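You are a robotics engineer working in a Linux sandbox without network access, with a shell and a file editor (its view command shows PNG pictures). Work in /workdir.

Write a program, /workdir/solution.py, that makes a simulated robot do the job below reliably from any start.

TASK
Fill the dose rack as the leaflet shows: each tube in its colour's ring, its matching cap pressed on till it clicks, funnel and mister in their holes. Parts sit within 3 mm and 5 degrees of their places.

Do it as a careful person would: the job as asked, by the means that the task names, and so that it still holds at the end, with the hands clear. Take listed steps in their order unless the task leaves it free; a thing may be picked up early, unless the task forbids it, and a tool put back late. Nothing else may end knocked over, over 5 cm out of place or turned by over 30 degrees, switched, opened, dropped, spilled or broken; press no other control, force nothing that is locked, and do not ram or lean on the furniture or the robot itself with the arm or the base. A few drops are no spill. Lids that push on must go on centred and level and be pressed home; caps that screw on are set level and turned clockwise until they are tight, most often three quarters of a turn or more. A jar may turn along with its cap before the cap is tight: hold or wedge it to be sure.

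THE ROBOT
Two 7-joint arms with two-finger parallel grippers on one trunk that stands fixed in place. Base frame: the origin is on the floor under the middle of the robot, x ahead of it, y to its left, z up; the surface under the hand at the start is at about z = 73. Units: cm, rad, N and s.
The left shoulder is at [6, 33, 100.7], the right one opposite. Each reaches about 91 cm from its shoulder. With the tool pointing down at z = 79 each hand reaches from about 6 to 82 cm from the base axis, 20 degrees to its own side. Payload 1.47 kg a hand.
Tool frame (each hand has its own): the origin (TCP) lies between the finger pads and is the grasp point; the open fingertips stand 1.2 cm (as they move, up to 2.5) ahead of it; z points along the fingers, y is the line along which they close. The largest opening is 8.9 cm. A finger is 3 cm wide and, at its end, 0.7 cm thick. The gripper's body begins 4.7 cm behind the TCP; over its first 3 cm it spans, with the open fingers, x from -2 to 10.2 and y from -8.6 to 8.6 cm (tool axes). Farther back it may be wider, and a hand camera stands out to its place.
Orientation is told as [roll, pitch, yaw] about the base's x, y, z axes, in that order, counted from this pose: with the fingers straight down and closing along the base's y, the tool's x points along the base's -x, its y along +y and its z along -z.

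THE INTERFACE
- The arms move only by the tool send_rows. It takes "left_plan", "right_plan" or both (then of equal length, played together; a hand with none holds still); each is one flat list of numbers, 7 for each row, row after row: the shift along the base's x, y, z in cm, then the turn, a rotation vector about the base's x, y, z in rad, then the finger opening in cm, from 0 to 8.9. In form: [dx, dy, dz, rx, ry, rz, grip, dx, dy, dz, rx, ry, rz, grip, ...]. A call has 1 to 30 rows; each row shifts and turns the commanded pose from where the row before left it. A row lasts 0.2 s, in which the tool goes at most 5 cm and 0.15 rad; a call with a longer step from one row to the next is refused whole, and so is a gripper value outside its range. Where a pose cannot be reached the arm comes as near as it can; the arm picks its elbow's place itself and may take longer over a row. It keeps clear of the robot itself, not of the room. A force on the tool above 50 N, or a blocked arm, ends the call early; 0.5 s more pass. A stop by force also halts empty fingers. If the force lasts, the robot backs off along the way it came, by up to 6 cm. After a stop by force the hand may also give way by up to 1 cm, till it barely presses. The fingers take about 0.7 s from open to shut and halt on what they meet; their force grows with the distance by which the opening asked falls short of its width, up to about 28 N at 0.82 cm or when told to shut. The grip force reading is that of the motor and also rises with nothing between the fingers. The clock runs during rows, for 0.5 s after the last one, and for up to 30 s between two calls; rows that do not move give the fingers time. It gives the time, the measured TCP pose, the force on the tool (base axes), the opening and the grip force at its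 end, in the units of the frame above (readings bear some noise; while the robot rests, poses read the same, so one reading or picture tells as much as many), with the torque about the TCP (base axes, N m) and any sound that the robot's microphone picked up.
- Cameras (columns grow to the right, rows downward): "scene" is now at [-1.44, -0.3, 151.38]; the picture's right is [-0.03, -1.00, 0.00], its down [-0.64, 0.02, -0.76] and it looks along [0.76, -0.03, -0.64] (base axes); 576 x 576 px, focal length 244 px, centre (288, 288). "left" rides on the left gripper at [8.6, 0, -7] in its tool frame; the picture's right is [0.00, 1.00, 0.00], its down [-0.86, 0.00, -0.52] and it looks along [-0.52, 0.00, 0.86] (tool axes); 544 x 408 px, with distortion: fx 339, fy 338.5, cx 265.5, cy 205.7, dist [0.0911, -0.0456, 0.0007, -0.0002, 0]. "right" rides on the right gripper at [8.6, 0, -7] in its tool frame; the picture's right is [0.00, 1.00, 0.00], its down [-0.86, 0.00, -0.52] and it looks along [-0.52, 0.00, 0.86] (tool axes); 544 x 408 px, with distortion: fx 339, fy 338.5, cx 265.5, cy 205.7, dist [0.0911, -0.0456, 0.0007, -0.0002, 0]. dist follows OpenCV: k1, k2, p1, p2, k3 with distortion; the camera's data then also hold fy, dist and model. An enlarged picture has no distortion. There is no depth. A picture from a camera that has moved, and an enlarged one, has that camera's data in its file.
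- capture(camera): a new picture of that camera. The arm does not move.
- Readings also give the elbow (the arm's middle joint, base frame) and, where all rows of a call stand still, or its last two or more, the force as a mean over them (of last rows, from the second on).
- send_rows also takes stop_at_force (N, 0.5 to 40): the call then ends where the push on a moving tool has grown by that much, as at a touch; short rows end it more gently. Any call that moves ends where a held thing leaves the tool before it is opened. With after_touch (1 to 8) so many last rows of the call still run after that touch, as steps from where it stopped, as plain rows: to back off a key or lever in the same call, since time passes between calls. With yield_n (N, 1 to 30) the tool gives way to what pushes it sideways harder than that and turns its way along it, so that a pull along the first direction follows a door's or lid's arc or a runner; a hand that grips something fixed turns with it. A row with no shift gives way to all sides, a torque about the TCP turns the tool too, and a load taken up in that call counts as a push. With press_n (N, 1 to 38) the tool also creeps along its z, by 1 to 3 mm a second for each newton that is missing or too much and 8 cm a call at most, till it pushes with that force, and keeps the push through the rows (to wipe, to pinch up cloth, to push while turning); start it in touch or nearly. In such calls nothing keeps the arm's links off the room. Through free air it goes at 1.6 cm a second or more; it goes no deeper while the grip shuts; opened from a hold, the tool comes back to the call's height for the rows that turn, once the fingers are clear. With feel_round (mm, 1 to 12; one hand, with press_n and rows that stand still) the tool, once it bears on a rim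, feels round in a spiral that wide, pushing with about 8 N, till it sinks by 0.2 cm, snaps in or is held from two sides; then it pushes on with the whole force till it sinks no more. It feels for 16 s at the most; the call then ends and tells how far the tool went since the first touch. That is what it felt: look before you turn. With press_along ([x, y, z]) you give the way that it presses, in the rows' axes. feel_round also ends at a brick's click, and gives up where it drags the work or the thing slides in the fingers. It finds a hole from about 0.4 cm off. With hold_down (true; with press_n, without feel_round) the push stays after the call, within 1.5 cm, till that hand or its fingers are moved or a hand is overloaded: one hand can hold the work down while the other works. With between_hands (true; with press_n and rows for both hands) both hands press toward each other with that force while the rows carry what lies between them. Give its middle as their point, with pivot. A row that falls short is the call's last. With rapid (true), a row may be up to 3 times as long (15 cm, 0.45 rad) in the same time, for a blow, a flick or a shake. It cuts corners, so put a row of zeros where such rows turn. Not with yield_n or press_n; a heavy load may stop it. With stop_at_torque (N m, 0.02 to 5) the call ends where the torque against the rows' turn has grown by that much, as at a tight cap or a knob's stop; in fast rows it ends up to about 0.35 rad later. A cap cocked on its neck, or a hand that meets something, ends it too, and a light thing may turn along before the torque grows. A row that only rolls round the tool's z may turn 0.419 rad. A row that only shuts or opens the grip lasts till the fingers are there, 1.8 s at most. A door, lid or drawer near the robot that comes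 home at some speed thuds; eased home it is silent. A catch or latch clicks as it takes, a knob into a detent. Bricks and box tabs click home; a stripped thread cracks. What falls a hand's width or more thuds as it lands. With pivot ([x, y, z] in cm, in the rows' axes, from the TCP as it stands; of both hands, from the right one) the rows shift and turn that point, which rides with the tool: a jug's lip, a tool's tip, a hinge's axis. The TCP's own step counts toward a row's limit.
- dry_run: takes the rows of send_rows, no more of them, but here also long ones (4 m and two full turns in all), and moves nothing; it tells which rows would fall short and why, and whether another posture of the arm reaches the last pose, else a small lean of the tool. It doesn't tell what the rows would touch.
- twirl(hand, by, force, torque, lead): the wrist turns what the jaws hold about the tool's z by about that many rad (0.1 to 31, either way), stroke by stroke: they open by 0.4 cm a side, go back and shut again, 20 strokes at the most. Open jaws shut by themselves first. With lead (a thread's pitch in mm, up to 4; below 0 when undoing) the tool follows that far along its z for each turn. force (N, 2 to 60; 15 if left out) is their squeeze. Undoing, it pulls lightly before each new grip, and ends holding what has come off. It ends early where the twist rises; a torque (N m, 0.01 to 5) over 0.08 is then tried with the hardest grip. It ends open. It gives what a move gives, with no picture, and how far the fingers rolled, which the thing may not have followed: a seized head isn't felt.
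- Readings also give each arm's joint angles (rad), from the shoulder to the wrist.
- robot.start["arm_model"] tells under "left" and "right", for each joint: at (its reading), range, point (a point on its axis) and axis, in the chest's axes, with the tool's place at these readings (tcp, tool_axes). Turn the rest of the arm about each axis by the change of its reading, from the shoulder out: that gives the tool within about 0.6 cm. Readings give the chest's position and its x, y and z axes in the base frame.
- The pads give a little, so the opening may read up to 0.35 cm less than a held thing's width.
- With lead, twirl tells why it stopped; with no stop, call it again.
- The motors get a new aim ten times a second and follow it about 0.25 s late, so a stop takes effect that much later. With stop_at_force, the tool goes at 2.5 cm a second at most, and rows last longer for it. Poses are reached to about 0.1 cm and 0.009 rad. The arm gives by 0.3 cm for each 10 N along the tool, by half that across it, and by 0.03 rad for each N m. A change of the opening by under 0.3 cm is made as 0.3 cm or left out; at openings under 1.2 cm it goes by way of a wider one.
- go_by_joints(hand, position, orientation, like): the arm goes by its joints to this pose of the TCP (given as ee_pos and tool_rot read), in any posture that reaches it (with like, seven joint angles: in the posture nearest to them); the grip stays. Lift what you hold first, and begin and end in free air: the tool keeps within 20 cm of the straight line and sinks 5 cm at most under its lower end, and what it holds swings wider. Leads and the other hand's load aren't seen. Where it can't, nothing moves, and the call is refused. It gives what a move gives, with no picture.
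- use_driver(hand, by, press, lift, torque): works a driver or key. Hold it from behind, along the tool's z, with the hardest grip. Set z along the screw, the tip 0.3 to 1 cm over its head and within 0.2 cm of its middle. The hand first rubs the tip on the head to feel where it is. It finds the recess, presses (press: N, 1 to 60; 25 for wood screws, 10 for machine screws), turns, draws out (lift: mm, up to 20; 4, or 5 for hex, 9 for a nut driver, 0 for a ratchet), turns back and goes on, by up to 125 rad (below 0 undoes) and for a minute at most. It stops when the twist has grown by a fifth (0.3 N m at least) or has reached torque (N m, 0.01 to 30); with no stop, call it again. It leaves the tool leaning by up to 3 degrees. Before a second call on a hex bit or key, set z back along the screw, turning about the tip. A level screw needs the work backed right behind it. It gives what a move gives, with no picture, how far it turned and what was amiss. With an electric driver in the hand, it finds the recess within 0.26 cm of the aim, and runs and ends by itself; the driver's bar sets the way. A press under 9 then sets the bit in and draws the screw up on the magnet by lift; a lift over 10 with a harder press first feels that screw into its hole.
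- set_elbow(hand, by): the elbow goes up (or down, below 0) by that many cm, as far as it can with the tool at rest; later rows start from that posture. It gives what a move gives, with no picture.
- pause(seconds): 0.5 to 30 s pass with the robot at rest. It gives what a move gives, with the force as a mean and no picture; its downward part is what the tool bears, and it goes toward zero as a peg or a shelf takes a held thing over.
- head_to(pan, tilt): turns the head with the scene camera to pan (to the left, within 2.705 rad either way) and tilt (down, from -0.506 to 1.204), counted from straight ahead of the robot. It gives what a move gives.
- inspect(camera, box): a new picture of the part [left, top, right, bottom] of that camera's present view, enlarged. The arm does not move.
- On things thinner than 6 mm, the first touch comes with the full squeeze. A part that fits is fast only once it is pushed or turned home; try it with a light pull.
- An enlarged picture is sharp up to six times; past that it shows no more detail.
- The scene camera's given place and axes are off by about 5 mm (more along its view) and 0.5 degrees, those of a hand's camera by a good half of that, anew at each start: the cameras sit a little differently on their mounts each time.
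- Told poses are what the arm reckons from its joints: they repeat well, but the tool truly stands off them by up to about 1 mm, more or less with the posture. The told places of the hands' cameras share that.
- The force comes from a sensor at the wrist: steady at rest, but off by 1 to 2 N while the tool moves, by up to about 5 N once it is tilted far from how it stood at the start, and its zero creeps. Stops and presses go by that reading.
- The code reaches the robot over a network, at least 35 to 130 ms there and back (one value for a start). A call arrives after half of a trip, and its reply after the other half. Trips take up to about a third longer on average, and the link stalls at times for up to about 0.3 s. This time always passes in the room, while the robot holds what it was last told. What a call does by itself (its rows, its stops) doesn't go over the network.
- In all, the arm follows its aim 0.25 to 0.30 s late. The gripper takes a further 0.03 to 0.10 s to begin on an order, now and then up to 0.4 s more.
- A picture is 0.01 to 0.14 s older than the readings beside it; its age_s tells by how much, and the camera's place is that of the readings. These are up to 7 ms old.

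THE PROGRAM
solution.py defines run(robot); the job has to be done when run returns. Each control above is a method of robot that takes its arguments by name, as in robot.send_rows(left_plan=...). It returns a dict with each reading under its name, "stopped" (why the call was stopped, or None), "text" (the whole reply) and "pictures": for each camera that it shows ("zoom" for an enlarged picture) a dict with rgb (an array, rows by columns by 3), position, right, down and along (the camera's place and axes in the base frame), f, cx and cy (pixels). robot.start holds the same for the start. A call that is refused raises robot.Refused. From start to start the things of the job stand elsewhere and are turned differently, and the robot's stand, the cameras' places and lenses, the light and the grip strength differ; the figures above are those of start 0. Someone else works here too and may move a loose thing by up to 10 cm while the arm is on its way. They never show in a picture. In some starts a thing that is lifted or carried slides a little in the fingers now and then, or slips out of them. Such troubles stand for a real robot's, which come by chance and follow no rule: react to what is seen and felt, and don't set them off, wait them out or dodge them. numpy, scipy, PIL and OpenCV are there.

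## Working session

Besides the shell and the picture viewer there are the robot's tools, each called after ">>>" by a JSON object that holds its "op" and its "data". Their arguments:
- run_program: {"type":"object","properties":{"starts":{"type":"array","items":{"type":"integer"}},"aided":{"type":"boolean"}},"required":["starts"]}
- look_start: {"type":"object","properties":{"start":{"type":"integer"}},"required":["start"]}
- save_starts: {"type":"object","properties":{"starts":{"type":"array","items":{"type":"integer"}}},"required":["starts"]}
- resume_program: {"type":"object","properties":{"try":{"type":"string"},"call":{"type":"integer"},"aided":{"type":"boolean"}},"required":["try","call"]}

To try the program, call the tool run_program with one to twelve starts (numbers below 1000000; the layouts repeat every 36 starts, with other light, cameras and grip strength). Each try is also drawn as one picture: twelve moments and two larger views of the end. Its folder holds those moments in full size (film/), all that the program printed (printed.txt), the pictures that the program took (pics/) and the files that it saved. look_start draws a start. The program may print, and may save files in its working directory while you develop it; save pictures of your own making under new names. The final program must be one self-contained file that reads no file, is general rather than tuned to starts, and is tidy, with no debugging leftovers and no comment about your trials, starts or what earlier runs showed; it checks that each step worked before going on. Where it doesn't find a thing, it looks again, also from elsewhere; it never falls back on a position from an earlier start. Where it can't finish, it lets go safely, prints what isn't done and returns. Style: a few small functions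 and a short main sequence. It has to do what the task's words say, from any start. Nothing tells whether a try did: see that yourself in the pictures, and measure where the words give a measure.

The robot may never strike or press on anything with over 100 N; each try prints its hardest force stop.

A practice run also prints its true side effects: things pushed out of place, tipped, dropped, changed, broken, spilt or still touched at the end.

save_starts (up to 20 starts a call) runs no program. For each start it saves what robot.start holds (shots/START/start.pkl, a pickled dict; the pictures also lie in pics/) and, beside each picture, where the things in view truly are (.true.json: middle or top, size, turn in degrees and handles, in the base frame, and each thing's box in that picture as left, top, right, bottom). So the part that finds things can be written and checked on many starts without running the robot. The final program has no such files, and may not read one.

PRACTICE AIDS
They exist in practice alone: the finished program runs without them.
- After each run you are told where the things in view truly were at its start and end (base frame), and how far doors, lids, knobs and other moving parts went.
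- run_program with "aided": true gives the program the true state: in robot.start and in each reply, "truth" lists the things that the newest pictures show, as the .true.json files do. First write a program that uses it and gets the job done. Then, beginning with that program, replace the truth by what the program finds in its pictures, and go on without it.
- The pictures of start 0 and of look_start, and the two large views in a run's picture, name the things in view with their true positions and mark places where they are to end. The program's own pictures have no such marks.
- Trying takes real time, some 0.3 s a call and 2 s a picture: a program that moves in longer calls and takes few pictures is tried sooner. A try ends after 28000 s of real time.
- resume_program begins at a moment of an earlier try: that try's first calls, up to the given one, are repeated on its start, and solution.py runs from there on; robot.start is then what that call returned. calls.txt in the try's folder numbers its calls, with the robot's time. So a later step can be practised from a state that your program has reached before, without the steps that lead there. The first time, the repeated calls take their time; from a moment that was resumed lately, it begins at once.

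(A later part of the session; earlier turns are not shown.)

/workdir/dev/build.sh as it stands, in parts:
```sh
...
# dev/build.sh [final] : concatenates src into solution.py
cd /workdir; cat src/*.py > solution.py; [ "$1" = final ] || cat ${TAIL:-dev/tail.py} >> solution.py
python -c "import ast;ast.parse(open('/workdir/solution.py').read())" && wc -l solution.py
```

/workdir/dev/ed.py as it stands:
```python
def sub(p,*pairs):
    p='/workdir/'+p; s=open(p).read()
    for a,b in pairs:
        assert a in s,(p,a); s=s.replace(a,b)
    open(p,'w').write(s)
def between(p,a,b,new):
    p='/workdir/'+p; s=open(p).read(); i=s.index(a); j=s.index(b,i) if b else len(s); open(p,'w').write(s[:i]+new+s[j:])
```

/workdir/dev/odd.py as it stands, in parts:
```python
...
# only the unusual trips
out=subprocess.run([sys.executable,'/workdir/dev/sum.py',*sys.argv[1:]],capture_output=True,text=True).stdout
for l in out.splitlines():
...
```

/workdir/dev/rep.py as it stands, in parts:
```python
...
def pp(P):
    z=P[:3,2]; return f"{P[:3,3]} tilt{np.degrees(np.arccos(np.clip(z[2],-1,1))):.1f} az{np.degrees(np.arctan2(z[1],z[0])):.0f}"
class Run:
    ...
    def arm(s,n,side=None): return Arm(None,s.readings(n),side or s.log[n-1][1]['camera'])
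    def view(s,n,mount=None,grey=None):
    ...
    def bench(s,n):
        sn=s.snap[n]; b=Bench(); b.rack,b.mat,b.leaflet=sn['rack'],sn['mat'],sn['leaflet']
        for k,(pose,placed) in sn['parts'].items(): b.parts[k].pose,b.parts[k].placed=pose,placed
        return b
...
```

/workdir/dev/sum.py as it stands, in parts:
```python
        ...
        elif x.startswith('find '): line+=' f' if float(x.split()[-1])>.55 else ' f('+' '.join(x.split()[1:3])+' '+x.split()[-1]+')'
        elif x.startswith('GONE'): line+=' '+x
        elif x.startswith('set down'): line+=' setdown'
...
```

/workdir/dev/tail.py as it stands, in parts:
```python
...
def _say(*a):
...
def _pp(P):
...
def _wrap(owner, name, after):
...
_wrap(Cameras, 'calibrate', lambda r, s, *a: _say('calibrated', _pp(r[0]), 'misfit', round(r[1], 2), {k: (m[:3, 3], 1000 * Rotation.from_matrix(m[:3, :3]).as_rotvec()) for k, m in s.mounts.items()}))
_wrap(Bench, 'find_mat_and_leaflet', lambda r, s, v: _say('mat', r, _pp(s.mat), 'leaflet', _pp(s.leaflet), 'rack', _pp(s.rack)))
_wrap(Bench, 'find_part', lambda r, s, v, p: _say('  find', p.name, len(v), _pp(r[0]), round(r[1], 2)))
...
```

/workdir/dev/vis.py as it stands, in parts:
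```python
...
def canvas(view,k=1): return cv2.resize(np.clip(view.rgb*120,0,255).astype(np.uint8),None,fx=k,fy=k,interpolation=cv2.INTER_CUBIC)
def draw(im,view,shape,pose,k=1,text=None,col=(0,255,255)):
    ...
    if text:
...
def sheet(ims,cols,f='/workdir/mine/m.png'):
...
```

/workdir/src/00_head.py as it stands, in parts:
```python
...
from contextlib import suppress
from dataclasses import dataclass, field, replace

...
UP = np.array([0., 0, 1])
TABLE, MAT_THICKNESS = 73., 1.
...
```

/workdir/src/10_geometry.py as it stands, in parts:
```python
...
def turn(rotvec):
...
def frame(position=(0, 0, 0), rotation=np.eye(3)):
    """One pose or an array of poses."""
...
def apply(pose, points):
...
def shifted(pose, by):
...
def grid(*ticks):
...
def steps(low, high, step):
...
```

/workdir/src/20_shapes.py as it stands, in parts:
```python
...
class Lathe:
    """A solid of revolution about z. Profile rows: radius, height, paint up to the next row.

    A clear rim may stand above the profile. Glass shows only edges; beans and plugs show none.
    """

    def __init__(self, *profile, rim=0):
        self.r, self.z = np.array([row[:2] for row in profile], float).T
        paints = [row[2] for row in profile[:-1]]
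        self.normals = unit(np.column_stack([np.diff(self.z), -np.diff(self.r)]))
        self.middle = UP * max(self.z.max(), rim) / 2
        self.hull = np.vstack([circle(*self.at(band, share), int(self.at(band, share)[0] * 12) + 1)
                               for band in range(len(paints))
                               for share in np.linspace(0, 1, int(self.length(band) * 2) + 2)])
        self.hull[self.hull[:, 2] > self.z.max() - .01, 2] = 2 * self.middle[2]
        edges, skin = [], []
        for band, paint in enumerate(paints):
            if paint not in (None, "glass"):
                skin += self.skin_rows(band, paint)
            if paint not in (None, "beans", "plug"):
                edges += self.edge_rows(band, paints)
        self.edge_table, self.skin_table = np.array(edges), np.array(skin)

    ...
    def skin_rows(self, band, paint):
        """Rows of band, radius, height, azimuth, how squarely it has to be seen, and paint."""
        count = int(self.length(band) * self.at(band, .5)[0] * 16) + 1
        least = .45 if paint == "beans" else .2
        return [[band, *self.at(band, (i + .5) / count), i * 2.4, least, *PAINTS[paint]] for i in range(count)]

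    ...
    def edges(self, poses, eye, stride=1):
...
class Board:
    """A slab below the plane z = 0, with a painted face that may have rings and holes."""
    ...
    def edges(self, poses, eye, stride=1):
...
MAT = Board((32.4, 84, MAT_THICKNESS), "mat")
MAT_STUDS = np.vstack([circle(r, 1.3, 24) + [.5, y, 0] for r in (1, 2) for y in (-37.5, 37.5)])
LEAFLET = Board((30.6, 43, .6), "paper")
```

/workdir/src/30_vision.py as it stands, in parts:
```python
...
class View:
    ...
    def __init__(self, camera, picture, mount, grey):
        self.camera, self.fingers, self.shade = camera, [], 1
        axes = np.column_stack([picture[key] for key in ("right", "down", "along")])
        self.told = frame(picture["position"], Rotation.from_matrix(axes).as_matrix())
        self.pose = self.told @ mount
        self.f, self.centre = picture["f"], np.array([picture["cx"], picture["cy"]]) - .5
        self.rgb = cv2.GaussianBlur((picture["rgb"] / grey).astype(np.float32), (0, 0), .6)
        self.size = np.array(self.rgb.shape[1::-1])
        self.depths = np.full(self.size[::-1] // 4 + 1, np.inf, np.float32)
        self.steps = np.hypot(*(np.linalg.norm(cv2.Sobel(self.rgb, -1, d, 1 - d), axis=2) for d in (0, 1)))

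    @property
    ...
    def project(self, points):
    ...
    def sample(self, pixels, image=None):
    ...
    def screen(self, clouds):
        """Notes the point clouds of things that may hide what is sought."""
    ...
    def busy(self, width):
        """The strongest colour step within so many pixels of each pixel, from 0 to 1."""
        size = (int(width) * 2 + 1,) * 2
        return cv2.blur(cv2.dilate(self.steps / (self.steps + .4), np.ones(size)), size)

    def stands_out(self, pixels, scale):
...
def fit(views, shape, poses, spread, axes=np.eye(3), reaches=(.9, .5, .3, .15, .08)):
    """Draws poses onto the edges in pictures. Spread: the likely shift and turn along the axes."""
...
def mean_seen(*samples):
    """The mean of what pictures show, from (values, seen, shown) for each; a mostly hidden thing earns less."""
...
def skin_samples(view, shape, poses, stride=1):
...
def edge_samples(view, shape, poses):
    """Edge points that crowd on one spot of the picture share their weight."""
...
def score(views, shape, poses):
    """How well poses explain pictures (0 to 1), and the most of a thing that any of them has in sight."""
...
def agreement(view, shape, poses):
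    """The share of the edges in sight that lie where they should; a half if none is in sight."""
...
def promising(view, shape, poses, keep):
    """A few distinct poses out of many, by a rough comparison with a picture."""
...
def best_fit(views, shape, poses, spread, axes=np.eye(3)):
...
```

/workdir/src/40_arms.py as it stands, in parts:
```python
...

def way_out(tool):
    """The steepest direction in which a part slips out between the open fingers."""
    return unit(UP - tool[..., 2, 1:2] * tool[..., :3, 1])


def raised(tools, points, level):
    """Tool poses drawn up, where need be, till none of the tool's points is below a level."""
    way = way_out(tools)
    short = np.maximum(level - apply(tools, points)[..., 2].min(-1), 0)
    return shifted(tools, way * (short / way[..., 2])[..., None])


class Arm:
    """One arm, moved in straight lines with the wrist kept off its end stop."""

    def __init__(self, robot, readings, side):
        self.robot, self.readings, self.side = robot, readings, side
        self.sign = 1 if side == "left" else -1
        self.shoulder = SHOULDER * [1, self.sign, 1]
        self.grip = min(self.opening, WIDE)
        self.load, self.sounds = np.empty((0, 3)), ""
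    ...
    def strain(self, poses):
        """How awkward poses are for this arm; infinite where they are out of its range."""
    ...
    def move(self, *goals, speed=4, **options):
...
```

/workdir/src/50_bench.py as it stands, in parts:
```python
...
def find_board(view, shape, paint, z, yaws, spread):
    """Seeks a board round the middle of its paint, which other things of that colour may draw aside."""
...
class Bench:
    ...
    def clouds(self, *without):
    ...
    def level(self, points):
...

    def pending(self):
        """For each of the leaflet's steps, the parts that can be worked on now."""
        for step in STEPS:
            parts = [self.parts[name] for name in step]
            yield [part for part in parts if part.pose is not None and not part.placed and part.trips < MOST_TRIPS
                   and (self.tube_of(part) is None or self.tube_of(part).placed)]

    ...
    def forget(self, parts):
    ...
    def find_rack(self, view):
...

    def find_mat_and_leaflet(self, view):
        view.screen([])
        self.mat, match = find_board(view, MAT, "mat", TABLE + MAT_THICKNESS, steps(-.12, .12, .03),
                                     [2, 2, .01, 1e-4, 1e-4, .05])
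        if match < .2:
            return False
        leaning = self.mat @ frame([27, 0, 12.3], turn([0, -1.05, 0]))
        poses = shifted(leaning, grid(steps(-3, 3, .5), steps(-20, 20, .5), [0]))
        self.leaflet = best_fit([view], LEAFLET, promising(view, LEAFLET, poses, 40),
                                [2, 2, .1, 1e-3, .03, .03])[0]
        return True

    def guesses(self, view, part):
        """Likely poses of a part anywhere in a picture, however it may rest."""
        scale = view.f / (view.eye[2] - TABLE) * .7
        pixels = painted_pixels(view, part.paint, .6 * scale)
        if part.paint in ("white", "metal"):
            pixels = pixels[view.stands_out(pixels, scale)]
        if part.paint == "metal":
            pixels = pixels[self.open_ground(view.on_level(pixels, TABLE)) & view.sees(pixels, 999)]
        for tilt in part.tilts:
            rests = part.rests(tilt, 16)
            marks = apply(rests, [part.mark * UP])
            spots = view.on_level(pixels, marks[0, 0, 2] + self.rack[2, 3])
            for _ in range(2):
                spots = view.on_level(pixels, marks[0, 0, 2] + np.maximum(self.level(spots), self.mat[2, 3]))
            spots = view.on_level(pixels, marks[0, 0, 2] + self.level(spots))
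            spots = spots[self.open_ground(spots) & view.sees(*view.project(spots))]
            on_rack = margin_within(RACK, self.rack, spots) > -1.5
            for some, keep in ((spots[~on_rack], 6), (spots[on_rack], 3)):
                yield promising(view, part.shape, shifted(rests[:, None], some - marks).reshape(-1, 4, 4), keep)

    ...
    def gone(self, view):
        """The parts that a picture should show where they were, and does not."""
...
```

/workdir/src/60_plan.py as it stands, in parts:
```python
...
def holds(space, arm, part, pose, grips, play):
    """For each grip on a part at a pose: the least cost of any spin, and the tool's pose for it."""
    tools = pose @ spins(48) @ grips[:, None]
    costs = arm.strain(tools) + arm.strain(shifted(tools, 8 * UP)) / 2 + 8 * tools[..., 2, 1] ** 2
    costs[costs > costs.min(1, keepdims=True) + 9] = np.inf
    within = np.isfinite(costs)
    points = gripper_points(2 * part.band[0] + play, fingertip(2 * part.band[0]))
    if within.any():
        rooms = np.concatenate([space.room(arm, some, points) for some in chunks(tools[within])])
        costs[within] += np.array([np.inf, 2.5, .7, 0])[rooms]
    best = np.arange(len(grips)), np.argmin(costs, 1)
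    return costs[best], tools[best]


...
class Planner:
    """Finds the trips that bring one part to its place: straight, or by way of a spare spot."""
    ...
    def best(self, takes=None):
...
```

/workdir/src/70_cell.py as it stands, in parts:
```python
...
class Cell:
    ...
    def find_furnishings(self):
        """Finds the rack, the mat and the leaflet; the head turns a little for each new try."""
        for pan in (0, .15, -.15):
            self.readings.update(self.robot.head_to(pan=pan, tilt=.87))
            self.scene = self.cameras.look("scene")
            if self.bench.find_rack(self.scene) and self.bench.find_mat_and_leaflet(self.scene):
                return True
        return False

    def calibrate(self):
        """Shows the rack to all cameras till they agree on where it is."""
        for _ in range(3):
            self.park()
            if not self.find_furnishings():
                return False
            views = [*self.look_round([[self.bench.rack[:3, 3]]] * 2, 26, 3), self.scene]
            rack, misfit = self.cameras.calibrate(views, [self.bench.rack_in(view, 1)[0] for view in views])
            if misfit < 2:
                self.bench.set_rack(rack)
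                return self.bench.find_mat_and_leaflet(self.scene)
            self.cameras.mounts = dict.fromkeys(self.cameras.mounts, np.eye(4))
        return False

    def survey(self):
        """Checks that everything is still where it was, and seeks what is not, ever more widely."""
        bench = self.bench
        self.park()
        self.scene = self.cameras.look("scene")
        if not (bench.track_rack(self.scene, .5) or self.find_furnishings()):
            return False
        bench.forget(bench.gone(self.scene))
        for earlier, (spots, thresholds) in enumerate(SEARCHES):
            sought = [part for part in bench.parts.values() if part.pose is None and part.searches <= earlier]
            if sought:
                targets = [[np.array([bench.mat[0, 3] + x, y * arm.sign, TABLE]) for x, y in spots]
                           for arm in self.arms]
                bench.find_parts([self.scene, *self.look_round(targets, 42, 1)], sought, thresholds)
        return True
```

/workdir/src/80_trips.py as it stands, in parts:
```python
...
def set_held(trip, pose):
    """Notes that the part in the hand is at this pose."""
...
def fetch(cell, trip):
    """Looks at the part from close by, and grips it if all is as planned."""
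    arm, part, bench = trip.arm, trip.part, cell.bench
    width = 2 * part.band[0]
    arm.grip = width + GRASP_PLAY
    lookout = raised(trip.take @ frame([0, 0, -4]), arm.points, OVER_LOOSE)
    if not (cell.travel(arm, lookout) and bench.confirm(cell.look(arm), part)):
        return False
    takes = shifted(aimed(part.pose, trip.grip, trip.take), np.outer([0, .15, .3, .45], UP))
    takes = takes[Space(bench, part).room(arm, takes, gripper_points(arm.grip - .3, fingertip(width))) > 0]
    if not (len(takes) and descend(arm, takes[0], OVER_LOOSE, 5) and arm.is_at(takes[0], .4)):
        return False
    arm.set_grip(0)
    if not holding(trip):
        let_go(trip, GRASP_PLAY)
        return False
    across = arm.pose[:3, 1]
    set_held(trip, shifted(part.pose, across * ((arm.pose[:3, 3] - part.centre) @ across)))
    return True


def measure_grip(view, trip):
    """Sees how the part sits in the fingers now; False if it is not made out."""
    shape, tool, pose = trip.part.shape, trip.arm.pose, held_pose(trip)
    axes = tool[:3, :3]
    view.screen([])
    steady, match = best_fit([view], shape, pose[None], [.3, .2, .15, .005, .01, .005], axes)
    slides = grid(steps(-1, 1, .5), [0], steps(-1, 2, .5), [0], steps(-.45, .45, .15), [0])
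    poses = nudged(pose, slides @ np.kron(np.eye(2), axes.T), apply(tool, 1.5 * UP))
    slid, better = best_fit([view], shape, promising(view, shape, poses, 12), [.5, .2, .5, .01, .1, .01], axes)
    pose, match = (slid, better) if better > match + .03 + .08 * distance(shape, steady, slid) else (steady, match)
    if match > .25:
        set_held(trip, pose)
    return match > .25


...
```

View /workdir/mine/m.png

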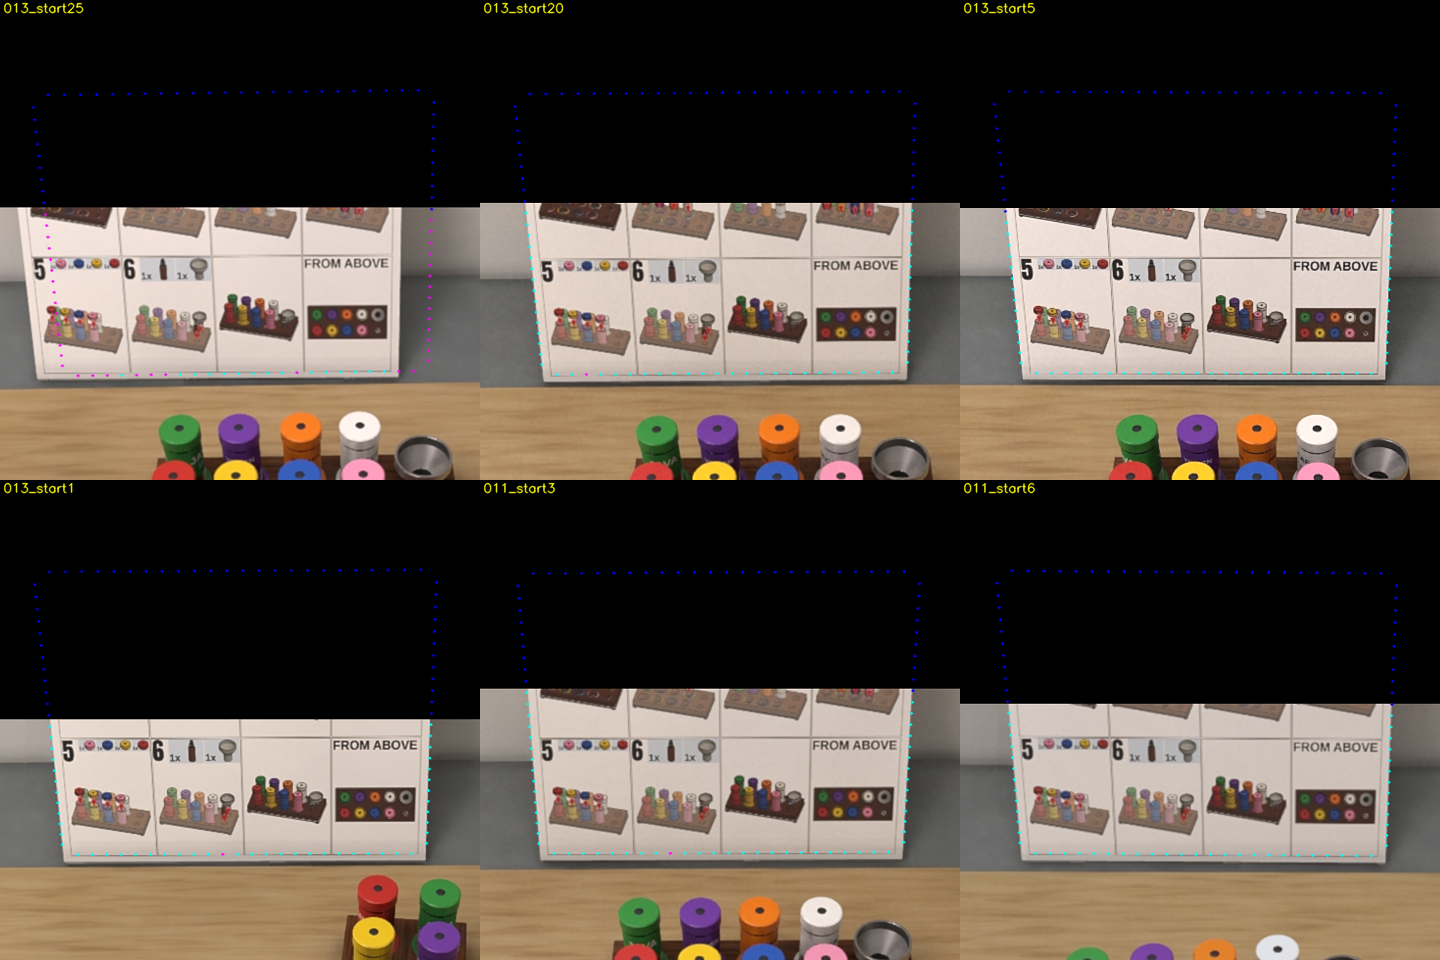

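```bash
cd /workdir; cat > /tmp/h.py <<'EOF'
exec(open('/workdir/dev/rep.py').read())
import copy
R=Run('013_start25'); last=None
for n in sorted(R.snap):
    if R.snap[n]['camera']!='scene' or not(190<n<330): continue
    v=R.view(n); B=R.bench(n); v.screen(B.clouds(LEAFLET)); v.rgb=cv2.morphologyEx(v.rgb,cv2.MORPH_CLOSE,np.ones((5,5)))
    L=B.mat@frame([27,0,12.6],turn([0,-1.05,0])); poses=shifted(L,grid(steps(-3,3,.5),steps(-20,20,.5),[0]))
    P,m=best_fit([v],LEAFLET,promising(v,LEAFLET,poses,40),[2,2,.01,1e-3,1e-3,.1])
    print(n,pp(P),round(m,2),agreement(v,LEAFLET,P[None]).round(2),apply(P,[[-15.3,-21.5,0],[-15.3,21.5,0]]).ravel())
for n in range(271,277):
    nm,kw,rep=R.log[n-1]
    if nm=='send_rows':
        r=np.reshape(kw['right_plan'],(-1,7)); print(n,len(r),rep['right_ee_pos'],rep['right_tool_rot'],r[:14,:3].round(1).tolist() if n==274 else '')
print(R.snap[270]['trip'][2].round(2))
EOF
python /tmp/h.py
```

```text
203 [86.03  9.2  86.58] tilt60.2 az-180 0.55 [0.71] [ 78.56 -12.35  73.31  78.27  30.65  73.31]
212 [86.15  9.28 86.58] tilt60.2 az-179 0.55 [0.72] [ 78.76 -12.3   73.31  78.31  30.7   73.31]
230 [86.16  9.28 86.58] tilt60.2 az-179 0.56 [0.72] [ 78.77 -12.3   73.31  78.32  30.7   73.32]
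248 [86.15  9.28 86.58] tilt60.2 az-179 0.56 [0.73] [ 78.76 -12.3   73.31  78.31  30.7   73.31]
257 [88.72  9.99 86.58] tilt60.2 az180 0.59 [0.75] [ 80.94 -11.45  73.32  81.27  31.54  73.31]
267 [86.67  9.3  86.58] tilt60.2 az-178 0.6 [0.74] [ 79.76 -12.43  73.31  78.35  30.54  73.31]
285 [88.8  13.11 86.58] tilt60.2 az179 0.56 [0.75] [80.8  -8.25 73.32 81.58 34.74 73.3 ]
302 [88.78 13.11 86.58] tilt60.2 az179 0.57 [0.76] [80.77 -8.25 73.32 81.57 34.74 73.3 ]
319 [88.81 13.12 86.58] tilt60.2 az179 0.57 [0.77] [80.81 -8.25 73.32 81.58 34.74 73.3 ]
271 4 [77.66, -10.66, 87.01] [0.337, 0.672, -2.845] 
272 24 [77.87, -13.26, 76.93] [0.338, 0.672, -2.836] 
273 1 [77.87, -13.26, 76.95] [0.338, 0.672, -2.836] 
274 30 [39.71, -2.56, 91.23] [-0.176, 0.661, -1.196] [[-0.0, 0.5, 1.8], [-0.1, 0.9, 3.5], [-0.1, 0.9, 3.5], [-0.1, 0.9, 3.5], [-0.0, 0.5, 1.8], [0.0, 0.0, 0.0], [-0.8, 0.2, 0.2], [-1.6, 0.4, 0.5], [-1.7, 0.4, 0.4], [-1.7, 0.4, 0.4], [-1.7, 0.3, 0.4], [-1.7, 0.3, 0.3], [-1.7, 0.3, 0.3], [-1.6, 0.2, 0.2]]
275 2 [38.92, -2.43, 91.01] [-0.175, 0.69, -1.16] 
[[  0.75   0.08   0.66  77.79]
 [  0.23  -0.96  -0.15 -13.24]
 [  0.62   0.26  -0.74  76.81]
 [  0.     0.     0.     1.  ]]
```

```bash
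cd /workdir; cat > /tmp/h.py <<'EOF'
exec(open('/workdir/dev/rep.py').read())
R=Run('013_start25'); ims=[]
for n in (248,257,285):
    v=R.view(n); B=R.bench(n); v.screen(B.clouds(LEAFLET)); v.rgb=cv2.morphologyEx(v.rgb,cv2.MORPH_CLOSE,np.ones((5,5)))
    L=B.mat@frame([27,0,12.6],turn([0,-1.05,0])); poses=shifted(L,grid(steps(-3,3,.5),steps(-20,20,.5),[0]))
    c=promising(v,LEAFLET,poses,40); F=fit([v],LEAFLET,c,[2,2,.01,1e-3,1e-3,.1]); s=score([v],LEAFLET,F)[0]; e=mean_seen(edge_samples(v,LEAFLET,F)); k=mean_seen(skin_samples(v,LEAFLET,F))
    print(n,[(F[i,:2,3].round(1).tolist(),s[i].round(2).item(),e[i].round(2).item(),k[i].round(2).item()) for i in np.argsort(-s)[:12:2]], c[:,0,3].min())
    im=canvas(v); draw(im,v,LEAFLET,F[np.argmax(s)]); p=v.project(apply(L,[-15,7,0]))[0].astype(int); ims.append(cv2.resize(im[:p[1]+50,p[0]-260:p[0]+260],None,fx=1.5,fy=1.5))
    print(cv2.cvtColor(v.sample(v.project(apply(L,[[x,7,0] for x in(-14,-10,-5)]))[0])[None],cv2.COLOR_RGB2HSV))
sheet(ims,2)
EOF
python /tmp/h.py
```

```text
248 [([86.1, 9.3], 0.56, 0.74, 0.76), ([86.1, 9.3], 0.56, 0.74, 0.76), ([86.1, 10.2], 0.51, 0.72, 0.71), ([86.1, 10.2], 0.51, 0.72, 0.71), ([86.2, 7.5], 0.36, 0.49, 0.73), ([87.0, 9.8], 0.34, 0.48, 0.7)] 85.1195528935054
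[[[23.05  0.11  1.71]
  [21.43  0.11  1.78]
  [20.24  0.09  1.75]]]
257 [([88.7, 10.0], 0.59, 0.77, 0.76), ([86.2, 9.3], 0.56, 0.75, 0.75), ([86.2, 10.2], 0.52, 0.72, 0.72), ([86.2, 8.2], 0.37, 0.49, 0.76), ([86.3, 6.4], 0.34, 0.46, 0.74), ([86.2, 12.8], 0.34, 0.43, 0.79)] 84.6195528935054
[[[23.45  0.11  1.7 ]
  [22.35  0.1   1.79]
  [20.62  0.1   1.78]]]
285 [([88.8, 13.1], 0.56, 0.77, 0.72), ([86.4, 12.4], 0.54, 0.72, 0.75), ([86.4, 12.4], 0.54, 0.72, 0.75), ([86.4, 13.3], 0.52, 0.72, 0.72), ([86.4, 13.3], 0.52, 0.72, 0.72), ([86.4, 11.3], 0.35, 0.45, 0.77)] 85.1195528935054
[[[23.24  0.11  1.7 ]
  [25.6   0.51  0.67]
  [20.22  0.1   1.82]]]
```

View /workdir/mine/m.png

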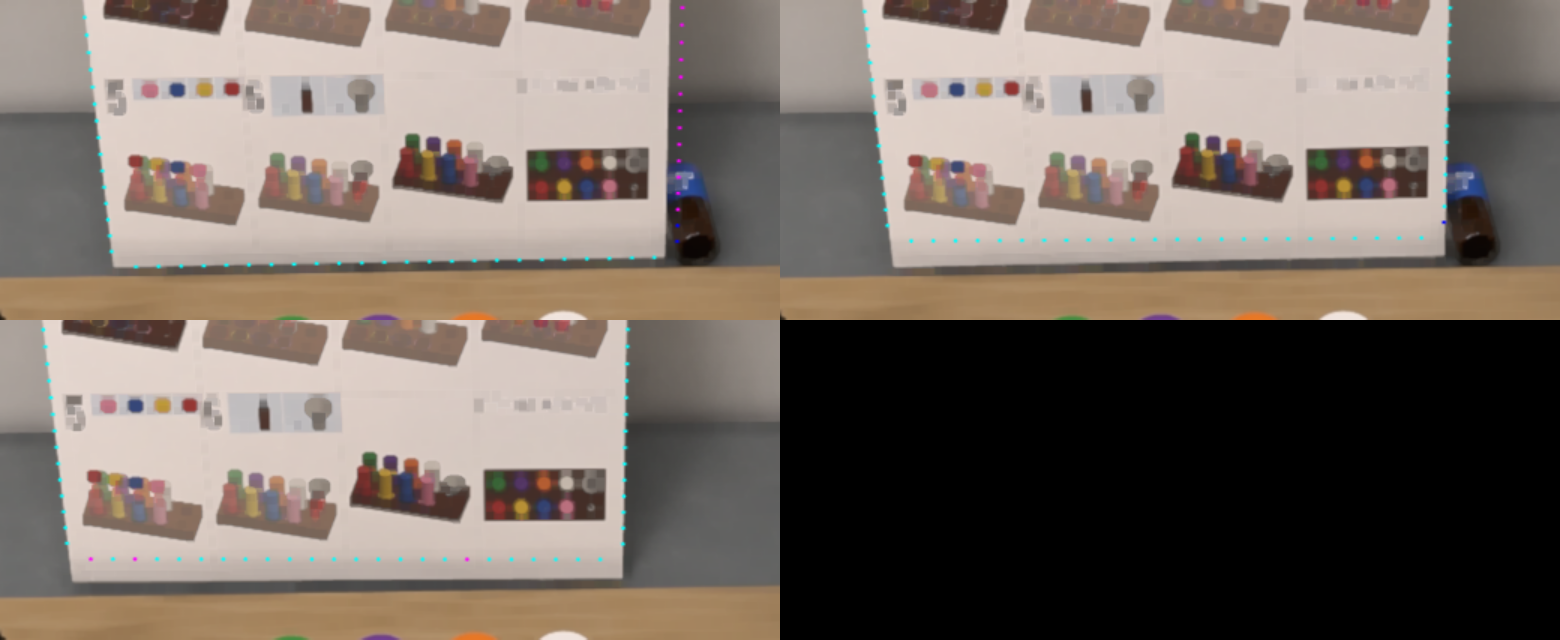

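```bash
cd /workdir; python - <<'EOF'
exec(open('/workdir/dev/ed.py').read())
sub('src/20_shapes.py',("Board((30.6, 43, .6)","Board((29.7, 42, .6)"))
between('src/50_bench.py','    def find_mat_and_leaflet(','    def guesses(','''    def find_mat(self, view):
        view.screen([])
        self.mat, match = find_board(view, MAT, "mat", TABLE + MAT_THICKNESS, steps(-.12, .12, .03),
                                     [2, 2, .01, 1e-4, 1e-4, .05])
        return match > .2

    def find_leaflet(self, view):
        """Finds the leaflet, which leans back behind the mat, in a picture rid of its print and shading."""
        view.screen(self.clouds(LEAFLET))
        plain = copy(view)
        plain.rgb = np.minimum(cv2.morphologyEx(view.rgb, cv2.MORPH_CLOSE, np.ones((5, 5))), 1.4)
        leaning = self.mat @ frame([27, 0, 12.2], turn([0, -np.pi / 3, 0]))
        poses = shifted(leaning, grid(steps(-4, 5, .5), steps(-20, 20, .5), [0]))
        self.leaflet = best_fit([plain], LEAFLET, promising(plain, LEAFLET, poses, 30), [2, 2, .01, .001, .001, .1])[0]

''')
sub('src/00_head.py',("from dataclasses","from copy import copy\nfrom dataclasses"))
sub('src/30_vision.py',("        self.steps = np.hypot(*(np.linalg.norm(cv2.Sobel(self.rgb, -1, d, 1 - d), axis=2) for d in (0, 1)))\n",""),
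("""        size = (int(width) * 2 + 1,) * 2
        return cv2.blur(cv2.dilate(self.steps / (self.steps + .4), np.ones(size)), size)""","""        size = (int(width) * 2 + 1,) * 2
        rise = np.hypot(*(np.linalg.norm(cv2.Sobel(self.rgb, -1, d, 1 - d), axis=2) for d in (0, 1)))
        return cv2.blur(cv2.dilate(rise / (rise + .4), np.ones(size)), size)"""))
EOF
cat > /tmp/h.py <<'EOF'
exec(open('/workdir/dev/rep.py').read())
for nm in ('013_start25','013_start20','013_start5','013_start1','011_start3','011_start6','010_start9','010_start10'):
    R=Run(nm); ns=[n for n in sorted(R.snap) if R.snap[n]['camera']=='scene'][1:]; out=[]
    for n in ns[:2]+ns[8:14:2]+ns[-1:]:
        v=R.view(n); B=R.bench(n); t0=time.time(); B.find_leaflet(v); L=np.linalg.inv(B.mat)@B.leaflet; v.rgb=np.minimum(cv2.morphologyEx(v.rgb,cv2.MORPH_CLOSE,np.ones((5,5))),1.4)
        out.append(f"{L[0,3]:.1f},{L[1,3]:.1f},{np.degrees(np.arctan2(-L[1,2],-L[0,2])):.0f}/{agreement(v,LEAFLET,B.leaflet[None])[0]:.2f}")
    print(nm,*out,round(time.time()-t0,1))
EOF
python /tmp/h.py
```

```text
013_start25 25.2,7.0,0/0.77 25.2,7.0,0/0.86 25.2,7.0,0/0.90 25.3,7.1,0/0.92 25.3,7.1,0/0.92 25.6,10.2,-1/0.93 0.1
013_start20 25.3,6.9,0/0.71 25.3,6.9,0/0.80 25.3,7.0,0/0.87 25.3,7.0,0/0.86 25.3,7.0,0/0.87 25.3,7.0,0/0.86 0.1
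013_start5 25.3,7.1,0/0.80 25.3,7.1,0/0.90 25.3,7.1,0/0.91 25.3,7.1,0/0.92 25.3,7.1,0/0.93 25.3,7.1,0/0.93 0.1
013_start1 25.3,6.9,0/0.85 25.3,6.9,0/0.93 25.3,6.9,0/0.93 25.3,6.9,0/0.93 25.3,6.9,0/0.94 25.3,6.9,0/0.94 0.1
011_start3 25.8,4.1,-0/0.81 25.8,4.1,-0/0.93 25.8,4.1,-0/0.93 25.8,4.1,-0/0.94 25.8,4.1,-0/0.95 25.8,4.1,-0/0.95 0.1
011_start6 26.3,8.0,-0/0.79 26.2,8.0,-0/0.83 26.2,8.0,-0/0.89 26.2,8.0,-0/0.89 26.2,8.0,-0/0.90 26.2,8.0,-0/0.90 0.1
010_start9 26.2,2.6,1/0.65 26.0,1.0,0/0.85 26.0,1.0,0/0.89 26.0,1.1,0/0.88 26.0,1.1,0/0.88 26.0,1.0,0/0.89 0.1
010_start10 25.5,5.4,-0/0.83 25.4,5.3,-0/0.85 25.5,5.3,-0/0.84 25.4,5.3,-0/0.85 25.5,5.3,-0/0.84 25.4,5.4,-0/0.90 0.1
```

```bash
cd /workdir; python - <<'EOF'
exec(open('/workdir/dev/ed.py').read())
between('src/40_arms.py','def way_out(','class Arm:','''def raised(tools, points, level):
    """Tool poses drawn up, where need be, till none of the tool's points is below a level."""
    short = np.maximum(level - apply(tools, points)[..., 2].min(-1), 0)
    return shifted(tools, np.multiply.outer(short, UP))


''')
sub('src/60_plan.py',("""    costs = arm.strain(tools) + arm.strain(shifted(tools, 8 * UP)) / 2 + 8 * tools[..., 2, 1] ** 2
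    costs[costs > costs.min(1, keepdims=True) + 9] = np.inf""","""    slant = abs(tools[..., 2, 1])
    costs = arm.strain(tools) + arm.strain(shifted(tools, 8 * UP)) / 2 + 15 * slant ** 2
    costs[(slant > .42) | (costs > costs.min(1, keepdims=True) + 9)] = np.inf"""))
sub('src/20_shapes.py',("""            if paint not in (None, "glass"):""","""            if paint is not None:"""),
("""least = .45 if paint == "beans" else .2""","""least = {"beans": .45, "glass": .92}.get(paint, .2)"""),
("Glass shows only edges; beans and plugs show none.","Beans and plugs show no edges."))
sub('src/80_trips.py',("""    if match > .25:
        set_held(trip, pose)
    return match > .25""","""    if match > .12:
        set_held(trip, pose)
    return match > .12"""),
("""across)))
    return True
""","""across)))
    return arm.move(shifted(arm.pose, bench.sidestep(part.cloud)), speed=.5)
"""))
sub('src/50_bench.py',("""    def pending(self):""","""    def sidestep(self, points):
        \"\"\"A shift that draws a thing out from under the leaflet's edge, if it lies there.\"\"\"
        _, across, ahead = apply(np.linalg.inv(self.leaflet), points).T
        caught = ((abs(across) < LEAFLET.half[1] + 1) & (ahead < 0)).any()
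        return caught * (UP + np.sign(across.mean()) * self.leaflet[:3, 1])

    def pending(self):"""))
sub('src/70_cell.py',("""        \"\"\"Finds the rack, the mat and the leaflet; the head""","""        \"\"\"Finds the rack, the mat and the leaflet; the head"""),
("""            if self.bench.find_rack(self.scene) and self.bench.find_mat_and_leaflet(self.scene):
                return True""","""            if self.bench.find_rack(self.scene) and self.bench.find_mat(self.scene):
                self.bench.find_leaflet(self.scene)
                return True"""),
("return self.bench.find_mat_and_leaflet(self.scene)","return self.bench.find_mat(self.scene)"),
("""        bench.forget(bench.gone(self.scene))
""","""        bench.find_leaflet(self.scene)
        bench.forget(bench.gone(self.scene))
"""))
sub('dev/tail.py',("_wrap(Bench, 'find_mat_and_leaflet', lambda r, s, v: _say('mat', r, _pp(s.mat), 'leaflet', _pp(s.leaflet), 'rack', _pp(s.rack)))",
"_wrap(Bench, 'find_mat', lambda r, s, v: _say('mat', r, _pp(s.mat), 'rack', _pp(s.rack)))\ndef _leaf(r, s, v):\n    if 'leaf' not in _ST or abs(_ST['leaf'] - s.leaflet).max() > .5: _say('LEAFLET' + ('-MOVED' if _ST['n'] > 45 else ''), _pp(s.leaflet)); _ST['leaf'] = s.leaflet\n_wrap(Bench, 'find_leaflet', _leaf)"))
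sub('dev/sum.py',("        elif x.startswith('GONE')","        elif x.startswith('LEAFLET-MOVED'): line+=' '+x[:36]\n        elif x.startswith('GONE')"))
EOF
grep -n "way_out" src/*; cat > /tmp/g.py <<'EOF'
exec(open('/workdir/dev/rep.py').read())
Arm.can_follow=lambda s,g:True
for nm,n,name in(('013_start25',203,'blue tube'),('013_start20',424,'mister'),('013_start5',91,'purple tube')):
    R=Run(nm); n=max(k for k in R.snap if k<=n and R.snap[k]['camera']=='scene'); m=min(k for k in R.snap if k>n and R.snap[k]['trip'] and R.snap[k]['trip'][0]==name); b=R.bench(m); b.find_leaflet(R.view(n)); arms=[R.arm(n,s) for s in('left','right')]
    P=Planner(b,arms,b.parts[name]); t=P.best(); print(nm,pp(b.parts[name].pose),apply(b.leaflet,[[-14.85,-21,0],[-14.85,21,0]]).ravel(),b.sidestep(P.part.cloud))
    if t: print(t.cost,t.take[:3].round(2))
EOF
python /tmp/g.py
```

```text
013_start25 [ 77.73 -13.76  74.76] tilt90.0 az5 [ 78.57 -11.42  73.32  78.16  30.57  73.34] [ 0.01 -1.    1.  ]
013_start20 [76.98 34.11 74.06] tilt90.0 az1 [ 78.65 -11.35  73.32  78.5   30.65  73.35] [-0.  0.  0.]
013_start5 [ 77.48 -17.21  74.71] tilt90.0 az-4 [ 78.53 -11.5   73.33  78.43  30.5   73.35] [ 0. -0.  0.]
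11.255131817692108 [[  0.97  -0.07   0.24  77.99]
 [ -0.    -0.96  -0.27 -16.68]
 [  0.25   0.26  -0.93  76.8 ]]
```

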